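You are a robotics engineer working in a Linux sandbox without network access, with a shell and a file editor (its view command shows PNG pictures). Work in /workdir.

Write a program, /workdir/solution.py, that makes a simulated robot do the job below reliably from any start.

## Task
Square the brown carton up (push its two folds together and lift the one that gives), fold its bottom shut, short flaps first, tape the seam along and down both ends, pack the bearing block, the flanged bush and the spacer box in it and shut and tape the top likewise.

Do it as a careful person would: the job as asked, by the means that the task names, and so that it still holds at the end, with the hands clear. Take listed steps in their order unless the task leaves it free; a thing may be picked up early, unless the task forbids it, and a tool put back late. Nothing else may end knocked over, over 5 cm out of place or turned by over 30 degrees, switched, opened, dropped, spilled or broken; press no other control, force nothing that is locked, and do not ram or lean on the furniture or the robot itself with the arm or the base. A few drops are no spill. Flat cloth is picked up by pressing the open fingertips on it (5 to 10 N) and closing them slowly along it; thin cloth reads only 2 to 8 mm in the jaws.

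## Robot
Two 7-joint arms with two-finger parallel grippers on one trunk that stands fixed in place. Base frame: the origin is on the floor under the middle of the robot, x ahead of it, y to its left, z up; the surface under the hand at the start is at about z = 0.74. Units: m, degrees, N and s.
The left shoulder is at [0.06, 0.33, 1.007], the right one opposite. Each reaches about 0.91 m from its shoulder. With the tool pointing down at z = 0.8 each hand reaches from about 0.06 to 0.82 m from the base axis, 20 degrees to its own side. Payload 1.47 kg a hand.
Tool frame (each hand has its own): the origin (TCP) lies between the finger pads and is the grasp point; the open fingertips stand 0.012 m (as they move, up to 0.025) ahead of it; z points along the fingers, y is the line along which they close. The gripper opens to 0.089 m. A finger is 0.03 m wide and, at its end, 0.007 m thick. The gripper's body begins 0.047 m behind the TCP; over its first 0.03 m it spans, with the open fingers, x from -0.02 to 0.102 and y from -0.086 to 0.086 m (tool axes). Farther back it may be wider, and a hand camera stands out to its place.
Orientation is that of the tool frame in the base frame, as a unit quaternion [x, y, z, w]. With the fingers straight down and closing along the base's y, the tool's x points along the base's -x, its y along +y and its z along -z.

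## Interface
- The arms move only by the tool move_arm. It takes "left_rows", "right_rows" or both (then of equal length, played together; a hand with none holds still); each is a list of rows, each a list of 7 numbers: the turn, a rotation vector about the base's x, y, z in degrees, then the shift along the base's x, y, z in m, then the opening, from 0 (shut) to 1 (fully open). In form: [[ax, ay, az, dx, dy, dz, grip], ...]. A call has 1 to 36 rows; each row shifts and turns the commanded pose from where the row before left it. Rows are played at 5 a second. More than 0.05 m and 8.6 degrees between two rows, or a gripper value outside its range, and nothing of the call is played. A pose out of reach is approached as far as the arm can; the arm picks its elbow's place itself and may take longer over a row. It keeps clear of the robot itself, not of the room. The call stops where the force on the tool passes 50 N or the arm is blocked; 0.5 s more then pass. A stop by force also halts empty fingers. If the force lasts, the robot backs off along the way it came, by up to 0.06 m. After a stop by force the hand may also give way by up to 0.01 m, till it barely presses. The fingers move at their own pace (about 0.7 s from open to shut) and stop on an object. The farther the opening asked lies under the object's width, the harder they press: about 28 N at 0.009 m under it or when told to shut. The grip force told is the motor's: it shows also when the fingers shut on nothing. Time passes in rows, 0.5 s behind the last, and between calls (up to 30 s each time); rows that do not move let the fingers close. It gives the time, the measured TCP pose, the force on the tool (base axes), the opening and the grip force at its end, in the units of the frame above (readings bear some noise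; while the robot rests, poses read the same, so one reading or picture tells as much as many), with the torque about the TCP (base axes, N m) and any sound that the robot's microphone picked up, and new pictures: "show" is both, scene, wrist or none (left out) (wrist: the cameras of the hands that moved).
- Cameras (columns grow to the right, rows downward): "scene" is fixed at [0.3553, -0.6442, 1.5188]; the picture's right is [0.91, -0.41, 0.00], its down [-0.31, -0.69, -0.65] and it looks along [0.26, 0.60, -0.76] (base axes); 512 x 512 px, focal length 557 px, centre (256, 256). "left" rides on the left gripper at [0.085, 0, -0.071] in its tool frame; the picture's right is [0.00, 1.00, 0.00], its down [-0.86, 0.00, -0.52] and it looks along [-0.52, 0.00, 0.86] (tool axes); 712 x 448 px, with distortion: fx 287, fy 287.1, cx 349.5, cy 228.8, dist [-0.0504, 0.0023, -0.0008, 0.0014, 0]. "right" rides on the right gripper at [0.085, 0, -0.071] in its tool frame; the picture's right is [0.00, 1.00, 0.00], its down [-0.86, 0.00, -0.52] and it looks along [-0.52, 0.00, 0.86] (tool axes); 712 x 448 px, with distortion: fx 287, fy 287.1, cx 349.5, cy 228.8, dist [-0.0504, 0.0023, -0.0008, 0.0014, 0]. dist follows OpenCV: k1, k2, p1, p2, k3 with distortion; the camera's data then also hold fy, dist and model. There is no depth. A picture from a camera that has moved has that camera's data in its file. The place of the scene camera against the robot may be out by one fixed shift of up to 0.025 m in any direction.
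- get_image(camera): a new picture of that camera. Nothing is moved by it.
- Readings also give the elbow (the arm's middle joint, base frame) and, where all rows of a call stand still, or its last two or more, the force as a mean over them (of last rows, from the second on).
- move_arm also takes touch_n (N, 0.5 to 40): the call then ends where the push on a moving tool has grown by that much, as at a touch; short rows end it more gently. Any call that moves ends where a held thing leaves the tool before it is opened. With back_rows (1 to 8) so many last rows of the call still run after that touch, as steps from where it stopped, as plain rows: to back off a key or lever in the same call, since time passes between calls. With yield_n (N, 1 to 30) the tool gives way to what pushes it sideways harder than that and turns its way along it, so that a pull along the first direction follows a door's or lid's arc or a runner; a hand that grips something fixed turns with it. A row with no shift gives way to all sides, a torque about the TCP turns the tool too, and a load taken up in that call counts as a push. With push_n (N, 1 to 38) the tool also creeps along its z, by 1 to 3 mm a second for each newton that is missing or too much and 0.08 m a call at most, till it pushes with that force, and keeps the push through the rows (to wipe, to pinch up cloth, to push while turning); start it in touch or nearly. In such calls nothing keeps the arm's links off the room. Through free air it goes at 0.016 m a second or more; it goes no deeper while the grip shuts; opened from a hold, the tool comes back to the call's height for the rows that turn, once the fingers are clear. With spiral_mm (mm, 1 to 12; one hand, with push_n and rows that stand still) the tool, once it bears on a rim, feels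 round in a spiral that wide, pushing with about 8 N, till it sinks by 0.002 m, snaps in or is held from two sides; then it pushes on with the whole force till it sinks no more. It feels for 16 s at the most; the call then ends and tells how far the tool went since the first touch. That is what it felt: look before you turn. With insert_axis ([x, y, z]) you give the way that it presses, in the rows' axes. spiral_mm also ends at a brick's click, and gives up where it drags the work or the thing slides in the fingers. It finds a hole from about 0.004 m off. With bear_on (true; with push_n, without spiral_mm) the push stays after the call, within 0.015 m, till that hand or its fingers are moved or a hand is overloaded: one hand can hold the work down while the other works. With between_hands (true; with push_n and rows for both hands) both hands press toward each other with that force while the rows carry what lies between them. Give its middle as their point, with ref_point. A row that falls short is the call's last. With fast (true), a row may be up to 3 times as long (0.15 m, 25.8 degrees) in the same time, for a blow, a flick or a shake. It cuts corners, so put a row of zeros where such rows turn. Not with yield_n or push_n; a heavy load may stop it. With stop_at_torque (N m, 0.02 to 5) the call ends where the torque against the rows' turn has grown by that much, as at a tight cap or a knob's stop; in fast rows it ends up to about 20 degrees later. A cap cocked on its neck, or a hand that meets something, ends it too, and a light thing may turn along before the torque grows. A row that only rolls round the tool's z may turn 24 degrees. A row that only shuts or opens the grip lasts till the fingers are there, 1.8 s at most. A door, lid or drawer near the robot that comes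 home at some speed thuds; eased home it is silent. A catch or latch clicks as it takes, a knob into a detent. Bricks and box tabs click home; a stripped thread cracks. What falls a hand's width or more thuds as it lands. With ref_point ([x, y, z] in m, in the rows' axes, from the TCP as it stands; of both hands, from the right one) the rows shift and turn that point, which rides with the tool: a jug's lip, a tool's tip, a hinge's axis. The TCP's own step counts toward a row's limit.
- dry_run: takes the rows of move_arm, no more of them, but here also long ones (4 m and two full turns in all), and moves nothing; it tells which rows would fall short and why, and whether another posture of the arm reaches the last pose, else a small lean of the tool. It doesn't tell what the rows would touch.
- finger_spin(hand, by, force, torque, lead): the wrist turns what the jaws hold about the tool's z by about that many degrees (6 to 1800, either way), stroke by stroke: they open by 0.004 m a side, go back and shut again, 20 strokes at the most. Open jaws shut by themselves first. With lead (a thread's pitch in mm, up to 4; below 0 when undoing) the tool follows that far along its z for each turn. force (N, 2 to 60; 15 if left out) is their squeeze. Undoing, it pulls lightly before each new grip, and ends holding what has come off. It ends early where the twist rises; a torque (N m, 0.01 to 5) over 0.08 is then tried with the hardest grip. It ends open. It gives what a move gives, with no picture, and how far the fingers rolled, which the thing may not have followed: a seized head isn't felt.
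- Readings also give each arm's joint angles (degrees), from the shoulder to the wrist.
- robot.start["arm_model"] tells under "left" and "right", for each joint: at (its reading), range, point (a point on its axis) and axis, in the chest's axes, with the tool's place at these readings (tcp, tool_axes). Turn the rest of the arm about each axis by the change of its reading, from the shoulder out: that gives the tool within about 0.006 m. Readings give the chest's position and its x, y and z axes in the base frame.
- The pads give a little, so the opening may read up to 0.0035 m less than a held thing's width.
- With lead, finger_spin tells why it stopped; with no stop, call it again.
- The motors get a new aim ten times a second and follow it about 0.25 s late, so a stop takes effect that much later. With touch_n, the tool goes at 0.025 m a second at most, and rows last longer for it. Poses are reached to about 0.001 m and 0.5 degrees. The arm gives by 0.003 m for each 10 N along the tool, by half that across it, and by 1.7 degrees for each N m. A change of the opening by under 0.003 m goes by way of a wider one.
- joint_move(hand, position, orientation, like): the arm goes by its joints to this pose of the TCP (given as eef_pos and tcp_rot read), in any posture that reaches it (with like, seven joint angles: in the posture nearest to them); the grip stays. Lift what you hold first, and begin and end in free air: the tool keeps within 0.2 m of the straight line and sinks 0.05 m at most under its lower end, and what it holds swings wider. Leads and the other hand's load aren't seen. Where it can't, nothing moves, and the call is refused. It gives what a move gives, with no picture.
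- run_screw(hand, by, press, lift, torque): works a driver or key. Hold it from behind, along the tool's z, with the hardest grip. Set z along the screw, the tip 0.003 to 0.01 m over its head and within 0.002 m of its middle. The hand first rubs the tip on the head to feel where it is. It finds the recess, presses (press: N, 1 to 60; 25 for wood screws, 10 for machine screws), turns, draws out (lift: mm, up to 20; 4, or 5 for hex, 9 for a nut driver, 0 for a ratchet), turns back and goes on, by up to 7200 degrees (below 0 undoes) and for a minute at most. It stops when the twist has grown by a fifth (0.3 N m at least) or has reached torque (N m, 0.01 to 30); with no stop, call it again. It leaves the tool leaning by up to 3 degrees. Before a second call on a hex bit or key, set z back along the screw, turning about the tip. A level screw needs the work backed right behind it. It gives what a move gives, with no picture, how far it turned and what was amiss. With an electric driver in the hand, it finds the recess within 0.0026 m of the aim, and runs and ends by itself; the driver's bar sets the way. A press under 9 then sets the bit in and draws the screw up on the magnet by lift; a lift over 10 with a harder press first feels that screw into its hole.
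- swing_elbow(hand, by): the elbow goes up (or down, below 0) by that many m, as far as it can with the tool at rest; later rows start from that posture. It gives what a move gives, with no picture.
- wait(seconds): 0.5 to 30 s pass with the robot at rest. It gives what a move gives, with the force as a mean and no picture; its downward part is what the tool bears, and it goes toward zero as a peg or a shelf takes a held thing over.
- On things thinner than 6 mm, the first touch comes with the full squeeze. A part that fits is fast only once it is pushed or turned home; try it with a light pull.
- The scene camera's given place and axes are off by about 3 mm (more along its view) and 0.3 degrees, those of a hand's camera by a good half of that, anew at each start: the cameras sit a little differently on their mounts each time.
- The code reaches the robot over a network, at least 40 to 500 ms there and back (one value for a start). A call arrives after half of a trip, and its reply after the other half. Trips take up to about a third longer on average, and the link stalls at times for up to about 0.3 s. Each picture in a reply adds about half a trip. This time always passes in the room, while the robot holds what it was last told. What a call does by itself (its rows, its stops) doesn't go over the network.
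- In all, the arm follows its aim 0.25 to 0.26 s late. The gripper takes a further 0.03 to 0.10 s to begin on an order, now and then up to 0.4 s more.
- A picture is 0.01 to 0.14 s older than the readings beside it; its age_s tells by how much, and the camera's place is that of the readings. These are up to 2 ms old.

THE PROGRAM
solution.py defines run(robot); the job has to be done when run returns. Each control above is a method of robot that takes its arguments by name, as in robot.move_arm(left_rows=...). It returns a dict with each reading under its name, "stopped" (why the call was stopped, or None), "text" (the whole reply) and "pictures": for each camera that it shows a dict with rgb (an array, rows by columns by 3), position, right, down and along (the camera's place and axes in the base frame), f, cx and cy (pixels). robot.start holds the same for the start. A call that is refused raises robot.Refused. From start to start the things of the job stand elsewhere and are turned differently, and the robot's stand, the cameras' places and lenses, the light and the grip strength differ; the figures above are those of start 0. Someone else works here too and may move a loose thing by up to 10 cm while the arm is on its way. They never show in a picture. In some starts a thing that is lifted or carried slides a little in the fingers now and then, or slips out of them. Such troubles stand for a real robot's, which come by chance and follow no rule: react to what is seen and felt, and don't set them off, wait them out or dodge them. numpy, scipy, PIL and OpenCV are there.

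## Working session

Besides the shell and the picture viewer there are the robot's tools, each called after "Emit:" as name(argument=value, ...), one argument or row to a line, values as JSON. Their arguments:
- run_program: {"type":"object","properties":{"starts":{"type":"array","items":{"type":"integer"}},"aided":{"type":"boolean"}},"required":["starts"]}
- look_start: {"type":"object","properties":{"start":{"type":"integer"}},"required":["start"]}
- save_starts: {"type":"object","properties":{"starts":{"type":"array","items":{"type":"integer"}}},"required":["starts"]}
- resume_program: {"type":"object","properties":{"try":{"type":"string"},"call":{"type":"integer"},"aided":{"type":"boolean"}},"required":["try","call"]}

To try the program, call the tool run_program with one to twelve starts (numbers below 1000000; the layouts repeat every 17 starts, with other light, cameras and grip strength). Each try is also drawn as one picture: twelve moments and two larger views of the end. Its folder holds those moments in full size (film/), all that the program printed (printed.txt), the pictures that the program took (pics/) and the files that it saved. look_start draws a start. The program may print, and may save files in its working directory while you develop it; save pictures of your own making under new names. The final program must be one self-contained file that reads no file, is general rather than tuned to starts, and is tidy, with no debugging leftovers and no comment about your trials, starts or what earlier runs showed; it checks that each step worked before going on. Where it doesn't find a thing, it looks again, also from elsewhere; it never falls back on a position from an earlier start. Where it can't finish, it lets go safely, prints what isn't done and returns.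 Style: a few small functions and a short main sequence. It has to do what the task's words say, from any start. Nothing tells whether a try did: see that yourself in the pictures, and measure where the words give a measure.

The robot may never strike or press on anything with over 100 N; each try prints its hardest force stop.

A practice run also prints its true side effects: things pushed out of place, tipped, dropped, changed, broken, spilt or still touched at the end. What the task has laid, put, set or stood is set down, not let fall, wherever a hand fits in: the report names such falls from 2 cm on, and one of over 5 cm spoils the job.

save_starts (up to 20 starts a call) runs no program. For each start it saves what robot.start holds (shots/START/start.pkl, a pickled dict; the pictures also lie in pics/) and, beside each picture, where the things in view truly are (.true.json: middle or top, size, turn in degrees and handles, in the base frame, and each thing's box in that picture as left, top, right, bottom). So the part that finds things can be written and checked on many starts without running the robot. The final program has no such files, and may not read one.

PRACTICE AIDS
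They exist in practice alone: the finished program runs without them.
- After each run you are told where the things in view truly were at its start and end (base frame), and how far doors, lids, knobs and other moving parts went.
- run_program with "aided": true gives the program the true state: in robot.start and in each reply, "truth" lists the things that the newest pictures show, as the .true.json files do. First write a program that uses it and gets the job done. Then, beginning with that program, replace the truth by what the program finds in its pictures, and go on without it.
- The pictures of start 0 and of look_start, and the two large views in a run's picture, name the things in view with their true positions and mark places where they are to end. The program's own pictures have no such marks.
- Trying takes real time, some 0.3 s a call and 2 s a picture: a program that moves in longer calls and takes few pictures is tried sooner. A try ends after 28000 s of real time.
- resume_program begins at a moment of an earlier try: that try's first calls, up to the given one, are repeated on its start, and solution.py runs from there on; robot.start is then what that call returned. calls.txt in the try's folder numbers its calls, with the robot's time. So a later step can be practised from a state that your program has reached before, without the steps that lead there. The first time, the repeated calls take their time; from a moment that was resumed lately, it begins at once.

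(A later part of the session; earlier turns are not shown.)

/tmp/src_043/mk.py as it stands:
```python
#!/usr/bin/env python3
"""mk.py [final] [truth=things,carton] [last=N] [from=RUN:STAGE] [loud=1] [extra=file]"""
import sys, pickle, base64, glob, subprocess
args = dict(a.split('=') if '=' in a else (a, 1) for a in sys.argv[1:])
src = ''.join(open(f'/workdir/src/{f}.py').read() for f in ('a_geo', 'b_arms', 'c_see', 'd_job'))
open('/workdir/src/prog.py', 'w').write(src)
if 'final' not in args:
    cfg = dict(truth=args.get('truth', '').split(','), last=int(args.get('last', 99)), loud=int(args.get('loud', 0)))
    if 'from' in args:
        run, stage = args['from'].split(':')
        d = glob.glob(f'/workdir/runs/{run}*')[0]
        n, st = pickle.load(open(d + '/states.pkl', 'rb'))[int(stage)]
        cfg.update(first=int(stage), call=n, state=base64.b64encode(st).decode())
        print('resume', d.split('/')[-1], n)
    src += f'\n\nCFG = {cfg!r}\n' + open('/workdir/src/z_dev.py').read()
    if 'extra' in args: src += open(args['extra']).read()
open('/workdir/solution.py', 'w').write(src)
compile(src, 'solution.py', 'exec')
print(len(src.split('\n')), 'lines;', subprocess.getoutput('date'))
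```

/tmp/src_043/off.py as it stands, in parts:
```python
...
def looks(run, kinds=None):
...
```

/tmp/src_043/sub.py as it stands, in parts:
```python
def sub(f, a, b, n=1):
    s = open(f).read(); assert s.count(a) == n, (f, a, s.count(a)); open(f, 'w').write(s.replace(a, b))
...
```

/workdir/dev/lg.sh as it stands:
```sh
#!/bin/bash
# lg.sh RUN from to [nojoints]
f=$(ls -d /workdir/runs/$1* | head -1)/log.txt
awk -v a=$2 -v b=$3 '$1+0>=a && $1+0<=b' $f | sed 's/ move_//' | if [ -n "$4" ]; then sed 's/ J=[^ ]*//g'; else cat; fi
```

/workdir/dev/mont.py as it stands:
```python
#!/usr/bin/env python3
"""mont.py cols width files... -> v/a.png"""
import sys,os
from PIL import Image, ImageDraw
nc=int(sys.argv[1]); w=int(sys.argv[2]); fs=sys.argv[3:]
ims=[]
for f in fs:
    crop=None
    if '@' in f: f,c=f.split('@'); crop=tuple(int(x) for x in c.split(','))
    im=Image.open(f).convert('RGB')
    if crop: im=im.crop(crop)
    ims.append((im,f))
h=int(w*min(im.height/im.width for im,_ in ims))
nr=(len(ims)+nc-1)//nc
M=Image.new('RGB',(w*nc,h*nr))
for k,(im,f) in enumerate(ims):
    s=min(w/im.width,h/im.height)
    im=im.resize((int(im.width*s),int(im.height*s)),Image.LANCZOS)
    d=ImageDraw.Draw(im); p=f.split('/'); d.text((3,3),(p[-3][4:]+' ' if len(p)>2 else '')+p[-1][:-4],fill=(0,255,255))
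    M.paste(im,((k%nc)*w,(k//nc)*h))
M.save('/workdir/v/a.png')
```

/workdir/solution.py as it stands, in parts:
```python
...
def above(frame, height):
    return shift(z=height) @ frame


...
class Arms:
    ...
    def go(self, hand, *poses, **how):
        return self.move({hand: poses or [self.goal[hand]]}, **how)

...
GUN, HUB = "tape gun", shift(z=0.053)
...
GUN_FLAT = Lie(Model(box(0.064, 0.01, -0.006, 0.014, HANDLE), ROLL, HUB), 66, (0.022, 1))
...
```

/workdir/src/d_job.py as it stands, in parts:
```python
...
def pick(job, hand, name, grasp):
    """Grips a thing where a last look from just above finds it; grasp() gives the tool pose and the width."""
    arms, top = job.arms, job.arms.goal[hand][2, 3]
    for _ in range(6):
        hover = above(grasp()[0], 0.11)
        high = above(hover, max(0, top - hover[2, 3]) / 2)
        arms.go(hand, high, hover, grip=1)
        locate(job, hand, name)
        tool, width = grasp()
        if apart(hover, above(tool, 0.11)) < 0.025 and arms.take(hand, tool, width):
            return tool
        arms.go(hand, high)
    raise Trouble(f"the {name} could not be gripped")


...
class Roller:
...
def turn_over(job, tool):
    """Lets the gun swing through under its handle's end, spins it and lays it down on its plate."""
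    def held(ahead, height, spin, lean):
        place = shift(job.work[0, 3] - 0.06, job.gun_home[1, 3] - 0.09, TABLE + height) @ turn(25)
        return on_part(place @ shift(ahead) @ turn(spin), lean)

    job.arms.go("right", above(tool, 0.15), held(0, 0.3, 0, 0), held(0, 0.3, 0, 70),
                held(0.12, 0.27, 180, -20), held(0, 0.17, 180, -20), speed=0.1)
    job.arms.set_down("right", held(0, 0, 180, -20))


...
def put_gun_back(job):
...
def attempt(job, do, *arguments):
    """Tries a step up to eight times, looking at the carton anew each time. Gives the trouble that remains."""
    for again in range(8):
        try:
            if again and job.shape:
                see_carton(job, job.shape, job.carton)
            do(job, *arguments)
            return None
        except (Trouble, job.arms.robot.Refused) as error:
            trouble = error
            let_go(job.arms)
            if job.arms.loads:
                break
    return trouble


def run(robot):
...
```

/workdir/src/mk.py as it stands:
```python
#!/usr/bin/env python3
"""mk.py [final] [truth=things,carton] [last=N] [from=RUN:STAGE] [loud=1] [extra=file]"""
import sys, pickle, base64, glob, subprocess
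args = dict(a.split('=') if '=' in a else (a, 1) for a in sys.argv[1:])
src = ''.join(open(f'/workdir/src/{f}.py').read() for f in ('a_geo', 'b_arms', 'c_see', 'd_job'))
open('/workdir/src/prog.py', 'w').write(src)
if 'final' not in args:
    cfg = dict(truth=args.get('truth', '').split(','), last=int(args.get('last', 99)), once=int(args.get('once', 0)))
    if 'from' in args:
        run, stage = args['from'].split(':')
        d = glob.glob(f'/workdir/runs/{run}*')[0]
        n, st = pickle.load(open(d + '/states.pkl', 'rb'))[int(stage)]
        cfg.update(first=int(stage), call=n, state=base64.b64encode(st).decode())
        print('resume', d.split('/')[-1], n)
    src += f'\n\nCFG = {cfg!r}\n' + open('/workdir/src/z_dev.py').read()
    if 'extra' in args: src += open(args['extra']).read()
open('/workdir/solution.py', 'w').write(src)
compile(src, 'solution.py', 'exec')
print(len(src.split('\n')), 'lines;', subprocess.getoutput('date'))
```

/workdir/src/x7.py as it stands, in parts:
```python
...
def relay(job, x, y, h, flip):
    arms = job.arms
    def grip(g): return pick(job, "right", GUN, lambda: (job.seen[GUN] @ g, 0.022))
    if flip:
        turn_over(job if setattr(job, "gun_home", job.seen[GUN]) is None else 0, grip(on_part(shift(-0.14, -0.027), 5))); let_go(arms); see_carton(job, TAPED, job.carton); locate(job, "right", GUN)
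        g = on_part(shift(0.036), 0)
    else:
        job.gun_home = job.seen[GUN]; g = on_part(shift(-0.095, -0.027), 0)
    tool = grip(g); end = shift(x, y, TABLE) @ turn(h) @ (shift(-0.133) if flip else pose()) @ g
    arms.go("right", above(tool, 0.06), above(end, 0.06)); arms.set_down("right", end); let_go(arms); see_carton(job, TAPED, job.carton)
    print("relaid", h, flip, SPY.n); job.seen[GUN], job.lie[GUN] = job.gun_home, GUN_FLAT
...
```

Emit:
resume_program(
  try="047_start35",
  call=205,
  aided=true,
)

```text
start 35: the program ran to its end; ended at 715 s after 126 calls; force stops 0; side effects: none; picture: runs/057_start35/film.png
truly, at the start (base frame, m): brown carton middle [0.66, -0.108, 0.742], turned -90.0 degrees; bearing block middle [0.745, 0.161, 0.753], turned -142.0 degrees; brown carton inside top [0.616, -0.108, 0.818], turned -90.0 degrees; flanged bush middle [0.544, 0.131, 0.755], turned -24.0 degrees; spacer box middle [0.529, 0.208, 0.755], turned -3.0 degrees; brown carton back bottom flap middle [0.572, -0.259, 0.751], turned to 0.0 degrees (shut 90.0, open 0.0); brown carton right bottom flap middle [0.576, -0.284, 0.744], turned to -0.0 degrees (shut 90.0, open 0.0); brown carton front bottom flap middle [0.571, -0.109, 0.742], turned to 0.0 degrees (shut 90.0, open 0.0); brown carton left bottom flap middle [0.575, -0.084, 0.748], turned to 0.0 degrees (shut 90.0, open 0.0); brown carton back wall middle [0.661, -0.258, 0.751], turned to 178.0 degrees (shut 90.0, open 0.0); brown carton right wall middle [0.661, -0.283, 0.744], turned to 2.0 degrees (shut 90.0, open 0.0); brown carton left wall middle [0.66, -0.083, 0.748], turned to 2.0 degrees (shut 90.0, open 0.0); brown carton back top flap middle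 [0.75, -0.258, 0.751], turned to 0.0 degrees (shut 90.0, open 0.0); brown carton right top flap middle [0.746, -0.283, 0.744], turned to -0.0 degrees (shut 90.0, open 0.0); brown carton front top flap middle [0.749, -0.108, 0.742], turned to 0.0 degrees (shut 90.0, open 0.0); brown carton left top flap middle [0.745, -0.083, 0.748], turned to 0.0 degrees (shut 90.0, open 0.0)
truly, at the end (base frame, m): brown carton middle [0.572, -0.074, 0.866], turned -21.0 degrees; bearing block middle [0.673, 0.36, 0.753], turned -143.0 degrees; brown carton inside top [0.599, -0.003, 0.911], turned -21.0 degrees; spacer box middle [0.532, 0.36, 0.755], turned -3.0 degrees; brown carton back bottom flap middle [0.615, 0.033, 0.917], turned to 90.2 degrees (shut 90.0, open 0.0); brown carton left bottom flap middle [0.541, 0.019, 0.913], turned to 89.9 degrees (shut 90.0, open 0.0); brown carton back wall middle [0.629, 0.068, 0.866], turned to 91.2 degrees (shut 90.0, open 0.0); brown carton left wall middle [0.505, 0.033, 0.866], turned to 88.8 degrees (shut 90.0, open 0.0); brown carton front bottom flap middle [0.585, -0.039, 0.917], turned to 90.2 degrees (shut 90.0, open 0.0); brown carton right bottom flap middle [0.66, -0.025, 0.913], turned to 89.9 degrees (shut 90.0, open 0.0); red tape gun middle [0.708, -0.61, 0.769], turned 86.0 degrees; brown carton right wall middle [0.696, -0.039, 0.866], turned to 88.8 degrees (shut 90.0, open 0.0); brown carton back top flap middle [0.628, 0.068, 0.778], turned to 1.2 degrees (shut 90.0, open 0.0); brown carton left top flap middle [0.505, 0.033, 0.782], turned to 0.0 degrees (shut 90.0, open 0.0)
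truly, parts that move: brown carton back bottom flap turns from 90 (shut) to 0 (open) degrees: 0 at the start, -0.3 to 90.3 on the way, 90.2 at the end; brown carton right bottom flap turns from 90 (shut) to 0 (open) degrees: -0 at the start, -0 to 113.5 on the way, 89.9 at the end; brown carton front bottom flap turns from 90 (shut) to 0 (open) degrees: 0 at the start, -1.5 to 90.3 on the way, 90.2 at the end; brown carton left bottom flap turns from 90 (shut) to 0 (open) degrees: 0 at the start, 0 to 115.4 on the way, 89.9 at the end; brown carton back wall turns from 90 (shut) to 0 (open) degrees: 178 at the start, 67.2 to 178 on the way, 91.2 at the end; brown carton right wall turns from 90 (shut) to 0 (open) degrees: 2 at the start, 2 to 112.8 on the way, 88.8 at the end; brown carton left wall turns from 90 (shut) to 0 (open) degrees: 2 at the start, 2 to 112.8 on the way, 88.8 at the end; brown carton back top flap turns from 90 (shut) to 0 (open) degrees: 0 at the start, -0.2 to 3.1 on the way, 1.2 at the end
TROUBLE 217 relay Trouble('a thing slipped out of the fingers') ['relay:1230', 'turn_over:841']
TROUBLE 267 relay Trouble('the tape gun could not be gripped') ['relay:1230', 'grip:1228']
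TROUBLE 327 relay Trouble('the tape gun could not be gripped') ['relay:1230', 'grip:1228']
GAVE UP 10 relay the tape gun could not be gripped
```

```bash
cd /workdir && dev/lg.sh 057 210 219 1 | cut -c1-260; grep "  see" runs/057_start35/log.txt | head -8; dev/lg.sh 057 234 240 1 | cut -c1-160; python3 dev/mont.py 3 560 runs/054_start204/pics/289_left.png@360,190,480,280 runs/054_start204/pics/292_left.png@360,190,480,280 runs/054_start204/pics/296_left.png@360,190,480,280
```

```text
210 t=469 pick:541/locate:497 |r p=[0.48,-0.349,1.091] e=[3,1,-1],0 F=[0.1,0.2,-0.0] w=88.7/0.1
211 t=469 get_i pick:541/locate:497
212 t=476 pick:543/take:213 |r p=[0.705,-0.534,0.824] e=[-1,0,0],0 F=[-0.1,0.5,-0.5] w=48.1/0.1
213 t=478 pick:543/take:214 |r p=[0.706,-0.533,0.774] e=[0,0,0],0 F=[-0.1,-1.0,-0.5] w=48.1/0.1
214 t=480 pick:543/take:215 |r p=[0.706,-0.533,0.775] e=[0,0,1],0 F=[-0.2,-0.0,0.3] w=21.9/23.4
215 t=487 relay:1230/turn_over:841 |r p=[0.534,-0.542,1.072] e=[0,0,0],0 F=[-0.1,0.1,-3.5] w=21.9/22.9
216 t=491 relay:1230/turn_over:841 |r p=[0.589,-0.517,1.062] e=[0,0,0],0 F=[0.7,0.5,-0.6] w=0.1/17.1 STOP row 15 (right hand): the held thing left the tool; the comm STOP
217 t=492 wait relay:1230/turn_over:841
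218 t=493 let_go:980 |r p=[0.588,-0.519,1.062] e=[0,0,0],0 F=[0.2,-0.0,0.1] w=26.9/0.2
219 t=495 let_go:981 |r p=[0.588,-0.518,1.11] e=[0,1,-2],0 F=[-0.5,0.6,0.3] w=26.9/0.1
  see 208 tape gun true (0.823,-0.451,24.0) vis None None n/a [0.22, 0.19, 0.12]
  see 211 tape gun true None vis (0.825,-0.454,23.0) lie0 n/a [0.53, 0.36, 0.31]
  see 230 tape gun true (0.699,-0.574,86.0) vis (0.702,-0.574,-94.3) lie1 [0.6,-2.2,-0.3] [0.52, 0.44, 0.27]
  see 234 tape gun true (0.699,-0.574,86.0) vis None None n/a []
  see 237 tape gun true None vis (0.700,-0.573,-95.5) lie1 n/a [0.5, 0.4, 0.37]
  see 246 tape gun true (0.699,-0.574,86.0) vis None None n/a []
  see 249 tape gun true None vis (0.700,-0.574,-95.5) lie1 n/a [0.5, 0.4, 0.38]
  see 258 tape gun true (0.699,-0.574,86.0) vis None None n/a []
234 t=520 get_i pick:541/locate:492
235 t=524 pick:541/locate:496 |r p=[0.475,-0.349,1.091] e=[-3,1,0],0 F=[-0.6,-0.2,0.2] w=88.7/0.1
236 t=525 pick:541/locate:497 |r p=[0.475,-0.349,1.091] e=[-2,1,0],0 F=[0.1,0.1,-0.2] w=88.7/0.1
237 t=525 get_i pick:541/locate:497
238 t=532 pick:543/take:213 |r p=[0.685,-0.43,0.824] e=[-1,1,0],0 F=[-0.9,-0.1,-0.2] w=47.8/0.0
239 t=535 pick:543/take:214 |r p=[0.685,-0.43,0.773] e=[-1,0,-1],0 F=[-0.8,0.1,0.2] w=47.8/0.1
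240 t=537 pick:543/take:215 |r p=[0.684,-0.43,0.774] e=[-2,1,0],0 F=[-0.0,0.1,0.2] w=0.0/18.3
```

View /workdir/v/a.png

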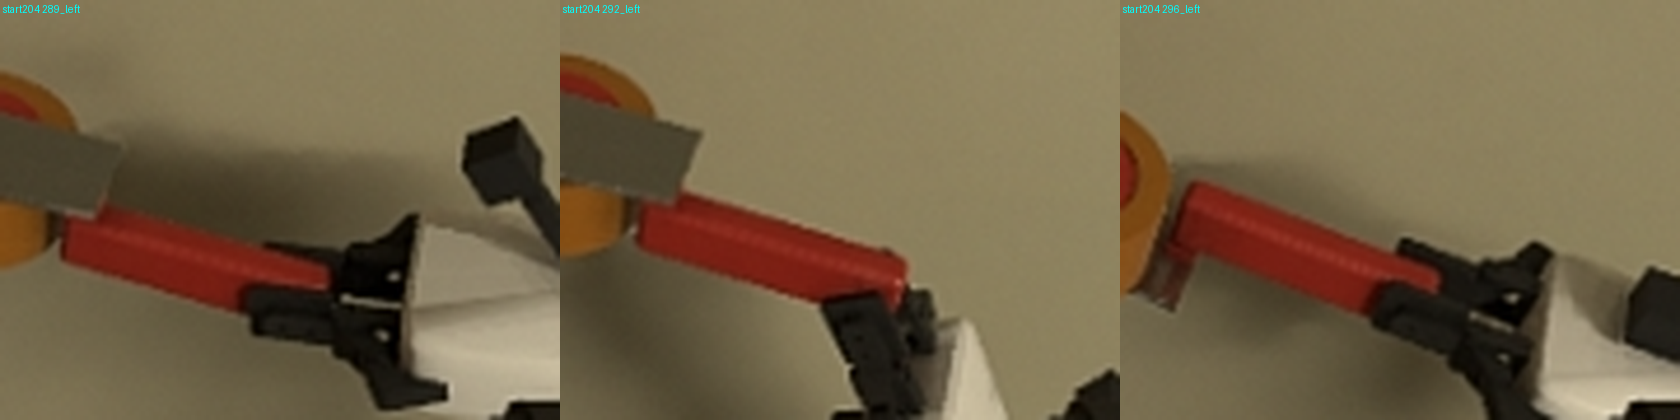

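```bash
cd /workdir/src && python3 - <<'EOF'
from sub import *
sub('d_job.py','''    job.arms.go("right", above(tool, 0.15), held(0, 0.3, 0, 0), held(0, 0.3, 0, 70),
                held(0.12, 0.27, 180, -20), held(0, 0.17, 180, -20), speed=0.1)
''','''    job.arms.go("right", grip=0.2)
    job.arms.go("right", above(tool, 0.15), *[held(0, 0.28, 0, lean) for lean in (0, 55, 0)], speed=0.1)
    job.arms.go("right", held(0.1, 0.25, 180, 0), held(0, 0.16, 180, -20), speed=0.1)
''')
s=open('x7.py').read()
s=s.replace("    if flip:\n","    if job.lie[GUN] is not GUN_FLAT: put_gun_back(job)\n    if flip:\n")
open('x7.py','w').write(s)
EOF
./mk.py from=047_start35:10 extra=x7.py; sed -i 's/for again in range(8)/for again in range(4)/; s/for _ in range(6):/for _ in range(4):/' ../solution.py
```

```text
resume 047_start35 205
1241 lines; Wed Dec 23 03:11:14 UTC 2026
```

Emit:
resume_program(
  try="047_start35",
  call=205,
  aided=true,
)

```text
start 35: the program ran to its end; ended at 1048 s after 302 calls; force stops 0; side effects: tape gun on the floor; picture: runs/058_start35/film.png
truly, at the start (base frame, m): brown carton middle [0.66, -0.108, 0.742], turned -90.0 degrees; bearing block middle [0.745, 0.161, 0.753], turned -142.0 degrees; brown carton inside top [0.616, -0.108, 0.818], turned -90.0 degrees; flanged bush middle [0.544, 0.131, 0.755], turned -24.0 degrees; spacer box middle [0.529, 0.208, 0.755], turned -3.0 degrees; brown carton back bottom flap middle [0.572, -0.259, 0.751], turned to 0.0 degrees (shut 90.0, open 0.0); brown carton right bottom flap middle [0.576, -0.284, 0.744], turned to -0.0 degrees (shut 90.0, open 0.0); brown carton front bottom flap middle [0.571, -0.109, 0.742], turned to 0.0 degrees (shut 90.0, open 0.0);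 brown carton left bottom flap middle [0.575, -0.084, 0.748], turned to 0.0 degrees (shut 90.0, open 0.0); brown carton back wall middle [0.661, -0.258, 0.751], turned to 178.0 degrees (shut 90.0, open 0.0); brown carton right wall middle [0.661, -0.283, 0.744], turned to 2.0 degrees (shut 90.0, open 0.0); brown carton left wall middle [0.66, -0.083, 0.748], turned to 2.0 degrees (shut 90.0, open 0.0); brown carton back top flap middle [0.75, -0.258, 0.751], turned to 0.0 degrees (shut 90.0, open 0.0); brown carton right top flap middle [0.746, -0.283, 0.744], turned to -0.0 degrees (shut 90.0, open 0.0); brown carton front top flap middle [0.749, -0.108, 0.742], turned to 0.0 degrees (shut 90.0, open 0.0); brown carton left top flap middle [0.745, -0.083, 0.748], turned to 0.0 degrees (shut 90.0, open 0.0)
truly, at the end (base frame, m): brown carton middle [0.572, -0.074, 0.866], turned -21.0 degrees; bearing block middle [0.673, 0.36, 0.753], turned -143.0 degrees; brown carton inside top [0.599, -0.003, 0.911], turned -21.0 degrees; flanged bush middle [0.553, 0.48, 0.755], turned -23.0 degrees; spacer box middle [0.532, 0.36, 0.755], turned -3.0 degrees; brown carton front bottom flap middle [0.585, -0.039, 0.917], turned to 90.2 degrees (shut 90.0, open 0.0); brown carton left bottom flap middle [0.541, 0.019, 0.913], turned to 89.9 degrees (shut 90.0, open 0.0); brown carton right bottom flap middle [0.66, -0.025, 0.913], turned to 89.9 degrees (shut 90.0, open 0.0); brown carton back bottom flap middle [0.615, 0.033, 0.917], turned to 90.2 degrees (shut 90.0, open 0.0); brown carton left wall middle [0.505, 0.033, 0.866], turned to 88.8 degrees (shut 90.0, open 0.0); brown carton back wall middle [0.629, 0.068, 0.866], turned to 91.2 degrees (shut 90.0, open 0.0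); brown carton right wall middle [0.696, -0.039, 0.866], turned to 88.8 degrees (shut 90.0, open 0.0); brown carton front top flap middle [0.572, -0.074, 0.778], turned to 0.6 degrees (shut 90.0, open 0.0); brown carton left top flap middle [0.505, 0.033, 0.782], turned to 0.0 degrees (shut 90.0, open 0.0); brown carton back top flap middle [0.628, 0.068, 0.778], turned to 1.2 degrees (shut 90.0, open 0.0); brown carton right top flap middle [0.696, -0.039, 0.782], turned to -0.0 degrees (shut 90.0, open 0.0)
truly, parts that move: brown carton back bottom flap turns from 90 (shut) to 0 (open) degrees: 0 at the start, 0 to 90.2 on the way, 90.2 at the end; brown carton right bottom flap turns from 90 (shut) to 0 (open) degrees: -0 at the start, -0 to 89.9 on the way, 89.9 at the end; brown carton front bottom flap turns from 90 (shut) to 0 (open) degrees: 0 at the start, 0 to 90.2 on the way, 90.2 at the end; brown carton left bottom flap turns from 90 (shut) to 0 (open) degrees: 0 at the start, 0 to 89.9 on the way, 89.9 at the end; brown carton back wall turns from 90 (shut) to 0 (open) degrees: 178 at the start, 91.2 to 178 on the way, 91.2 at the end; brown carton right wall turns from 90 (shut) to 0 (open) degrees: 2 at the start, 2 to 88.8 on the way, 88.8 at the end; brown carton left wall turns from 90 (shut) to 0 (open) degrees: 2 at the start, 2 to 88.8 on the way, 88.8 at the end; brown carton back top flap turns from 90 (shut) to 0 (open) degrees: 0 at the start, 0 to 1.2 on the way, 1.2 at the end
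relaid -10 1 259
TROUBLE 283 back Trouble('the tape gun did not lie ready to hand') ['put_gun_back:909', 'take_gun:862']
TROUBLE 310 back Trouble('a thing slipped out of the fingers') ['put_gun_back:912', 'set_down:225']
relaid -100 1 400
TROUBLE 419 back Trouble('a thing slipped out of the fingers') ['put_gun_back:909', 'take_gun:861']
TROUBLE 443 back Trouble('a thing slipped out of the fingers') ['put_gun_back:909', 'take_gun:861']
TROUBLE 475 back Trouble('the tape gun did not lie ready to hand') ['put_gun_back:909', 'take_gun:862']
TROUBLE 503 back Trouble('the tape gun is not to be seen') ['put_gun_back:909', 'take_gun:856']
GAVE UP 13 back the tape gun is not to be seen
```

```bash
cd /workdir && grep "turn_over\|  see.*vis (\|STOP$" runs/058_start35/log.txt | grep -v "wait\||l p" | sed 's/ move_//; s/tape gun//; s/ J=[^ ]*//; s/take_gun:...\///; s/relay:1231\///;s/ e=[^ ]*//' | cut -c1-150 | head -70
```

```text
  see 211  true None vis (0.825,-0.453,23.4) lie0 n/a [0.53, 0.36, 0.31]
215 t=481 relay:1232/turn_over:841 |r p=[0.706,-0.534,0.774] F=[-0.0,0.0,0.2] w=21.9/13.9
216 t=488 relay:1232/turn_over:842 |r p=[0.534,-0.542,1.053] F=[0.6,0.5,-4.2] w=21.9/13.6
217 t=495 relay:1232/turn_over:843 |r p=[0.527,-0.544,0.937] F=[0.6,0.1,-1.0] w=21.9/13.7
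218 t=497 turn_over:844/set_down:225 |r p=[0.528,-0.544,0.806] F=[-0.4,-1.3,-0.4] w=21.9/14.2
219 t=499 turn_over:844/set_down:226 |r p=[0.528,-0.544,0.795] F=[-0.8,0.0,0.4] w=21.9/13.9 STOP row 5 (right hand): the force on the tool changed by 
222 t=502 turn_over:844/set_down:229 |r p=[0.528,-0.545,0.794] F=[0.1,0.1,0.1] w=49.7/0.0
  see 237  true (0.667,-0.487,25.0) vis (0.544,-0.538,25.7) lie3 [-133.1,6.3,0.7] [0.52, 0.26, 0.24]
  see 240  true (0.667,-0.487,25.0) vis (0.546,-0.538,25.6) lie3 [-131.1,5.5,0.6] [0.42, 0.19, 0.18]
  see 265  true (0.646,-0.454,-10.0) vis (0.517,-0.424,-10.7) lie3 [-133.0,7.6,-0.7] [0.52, 0.3, 0.24]
  see 272  true (0.646,-0.454,-10.0) vis (0.517,-0.423,-10.7) lie3 [-132.6,7.9,-0.7] [0.51, 0.29, 0.24]
276 t=597 turn_over:841 |r p=[0.507,-0.421,0.774] F=[-0.7,-0.8,0.2] w=22.1/14.2
277 t=604 turn_over:842 |r p=[0.534,-0.542,1.052] F=[-0.4,0.0,-3.5] w=22.1/13.9
278 t=611 turn_over:843 |r p=[0.529,-0.544,0.934] F=[0.5,0.3,-0.4] w=22.1/13.6
279 t=613 turn_over:844/set_down:225 |r p=[0.529,-0.546,0.804] F=[0.9,0.3,-0.7] w=22.1/13.8
280 t=614 turn_over:844/set_down:226 |r p=[0.529,-0.545,0.795] F=[0.2,0.2,0.2] w=22.1/12.4 STOP row 4 (right hand): the force on the tool changed by a
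283 t=618 turn_over:844/set_down:229 |r p=[0.529,-0.545,0.795] F=[0.2,-0.1,0.1] w=49.6/0.0
  see 299  true (0.664,-0.451,25.0) vis (0.666,-0.453,24.1) lie0 [1.2,-3.0,-0.9] [0.55, 0.36, 0.33]
  see 303  true (0.664,-0.451,25.0) vis (0.668,-0.453,24.5) lie0 [2.6,-3.2,-0.5] [0.53, 0.3, 0.27]
309 t=669 put_gun_back:912/set_down:225 |r p=[0.752,-0.513,0.8] F=[0.9,-0.2,0.1] w=0.0/18.4 heard thud STOP row 9 (right hand): the held thing left th
  see 323  true (0.846,-0.461,36.0) vis (0.848,-0.463,35.8) lie0 [0.4,-2.9,-0.2] [0.4, 0.24, 0.2]
  see 327  true (0.846,-0.461,36.0) vis (0.850,-0.461,35.8) lie0 [2.7,-2.9,-0.2] [0.53, 0.28, 0.25]
  see 340  true (0.824,-0.451,23.0) vis (0.827,-0.453,23.1) lie0 [2.5,-2.7,0.1] [0.52, 0.28, 0.28]
  see 352  true None vis (0.825,-0.454,22.7) lie0 n/a [0.54, 0.36, 0.31]
356 t=754 relay:1232/turn_over:841 |r p=[0.703,-0.532,0.775] F=[0.0,0.4,0.5] w=22.1/13.7
357 t=762 relay:1232/turn_over:842 |r p=[0.534,-0.544,1.053] F=[-0.2,0.6,-4.1] w=22.1/13.8
358 t=769 relay:1232/turn_over:843 |r p=[0.528,-0.544,0.934] F=[0.8,0.4,-1.9] w=22.1/13.0
359 t=770 turn_over:844/set_down:225 |r p=[0.529,-0.545,0.806] F=[-1.5,0.3,0.4] w=22.1/13.4
360 t=772 turn_over:844/set_down:226 |r p=[0.528,-0.547,0.799] F=[0.6,0.0,0.4] w=22.1/12.9 STOP row 4 (right hand): the force on the tool changed by a
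363 t=776 turn_over:844/set_down:229 |r p=[0.528,-0.546,0.799] F=[-0.4,-0.1,0.3] w=49.6/0.1
  see 378  true (0.656,-0.493,25.0) vis (0.531,-0.540,23.4) lie3 [-132.7,10.4,-1.6] [0.5, 0.23, 0.21]
  see 381  true (0.656,-0.493,25.0) vis (0.533,-0.544,24.9) lie3 [-132.9,6.1,-0.1] [0.36, 0.24, 0.24]
  see 406  true (0.615,-0.476,-100.0) vis (0.642,-0.348,-98.1) lie3 [-130.7,4.4,1.9] [0.5, 0.26, 0.25]
  see 413  true (0.615,-0.476,-100.0) vis (0.641,-0.347,-97.7) lie3 [-131.5,3.2,2.3] [0.5, 0.26, 0.26]
417 t=876 turn_over:841 |r p=[0.643,-0.338,0.773] F=[-0.4,-0.1,0.0] w=21.8/13.8
418 t=880 turn_over:842 |r p=[0.594,-0.434,0.984] F=[-0.1,-1.8,0.2] w=18.1/0.1 STOP row 17 (right hand): the held thing left the tool; the comm STOP
  see 435  true (0.659,-0.454,-78.0) vis (0.638,-0.325,-77.5) lie3 [-130.6,6.3,0.5] [0.51, 0.27, 0.21]
439 t=918 turn_over:841 |r p=[0.636,-0.315,0.774] F=[-0.5,-0.2,0.1] w=21.9/13.8
440 t=926 turn_over:842 |r p=[0.526,-0.546,1.057] F=[0.7,-0.7,-4.4] w=21.9/13.9
441 t=927 turn_over:842 |r p=[0.534,-0.542,1.055] F=[0.2,0.3,-4.4] w=21.9/13.2
442 t=933 turn_over:843 |r p=[0.6,-0.514,1.003] F=[-0.5,-1.6,-0.1] w=18.0/0.1 STOP row 25 (right hand): the held thing left the tool; the comm STOP
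  see 462  true (0.584,-0.506,61.0) vis (0.530,-0.627,60.5) lie2 [-132.2,-11.0,-0.5] [0.37, 0.21, 0.19]
  see 466  true (0.584,-0.506,61.0) vis (0.539,-0.616,60.9) lie2 [-118.6,-13.6,-0.1] [0.35, 0.21, 0.19]
```

```bash
cd /workdir && dev/lg.sh 058 467 478 1 | cut -c1-170; cd src; python3 - <<'EOF'
from off import *
fs=[L['raw'][0]['file'] for L in looks('058',['tape gun']) if L['n'] in (459,462,466)]
subprocess.run(['python3','/workdir/dev/mont.py','3','600']+fs)
EOF
```

```text
467 t=980 pick:543/take:213 |r p=[0.538,-0.613,0.827] e=[-2,1,0],0 F=[0.4,0.4,0.1] w=59.0/0.1
468 t=983 pick:543/take:214 |r p=[0.54,-0.612,0.778] e=[0,2,1],0 F=[-1.1,0.7,-0.5] w=59.0/0.2
469 t=985 pick:543/take:215 |r p=[0.54,-0.612,0.778] e=[-1,2,1],0 F=[-0.2,0.0,0.1] w=34.1/22.6
470 t=990 take_gun:861/lay_flat:823 |r p=[0.514,-0.598,0.788] e=[0,1,1],1 F=[-0.3,0.4,-4.3] w=33.2/22.0
471 t=991 take_gun:861/lay_flat:825 |r p=[0.514,-0.597,0.787] e=[0,2,0],0 F=[-0.4,0.4,-1.2] w=55.4/4.1
472 t=994 take_gun:861/lay_flat:826 |r p=[0.497,-0.606,0.812] e=[0,0,0],0 F=[-1.7,0.2,-1.9] w=54.0/1.7 STOP row 10 (right hand): the held thing left the tool; the comm
473 t=995 wait take_gun:861/lay_flat:826
474 t=996 take_gun:861/lay_flat:826 |l p=[0.549,0.21,1.108] e=[0,0,0],0 F=[0.8,1.0,0.6] w=88.5/0.1
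475 t=998 take_gun:861/lay_flat:826 |r p=[0.487,-0.613,0.829] e=[0,0,-1],0 F=[-0.2,0.8,-2.4] w=53.6/1.1
476 t=999 let_go:981 |r p=[0.487,-0.613,0.829] e=[0,0,-1],0 F=[0.4,0.7,-2.2] w=53.9/1.1
477 t=1002 let_go:982 |r p=[0.487,-0.612,1.051] e=[0,1,1],0 F=[-0.4,0.2,-0.5] w=53.1/0.0 heard thud SOUND
478 t=1003 let_go:981 |l p=[0.549,0.21,1.108] e=[0,0,0],0 F=[-0.1,0.0,-0.1] w=88.5/0.1Traceback (most recent call last):
  File "<stdin>", line 2, in <module>
  File "/workdir/src/off.py", line 20, in looks
    ns = L.get('ns') or list(range(L['n'] - L['k'] + 1, L['n'] + 1))
                                            ~^^^^^
KeyError: 'k'
```

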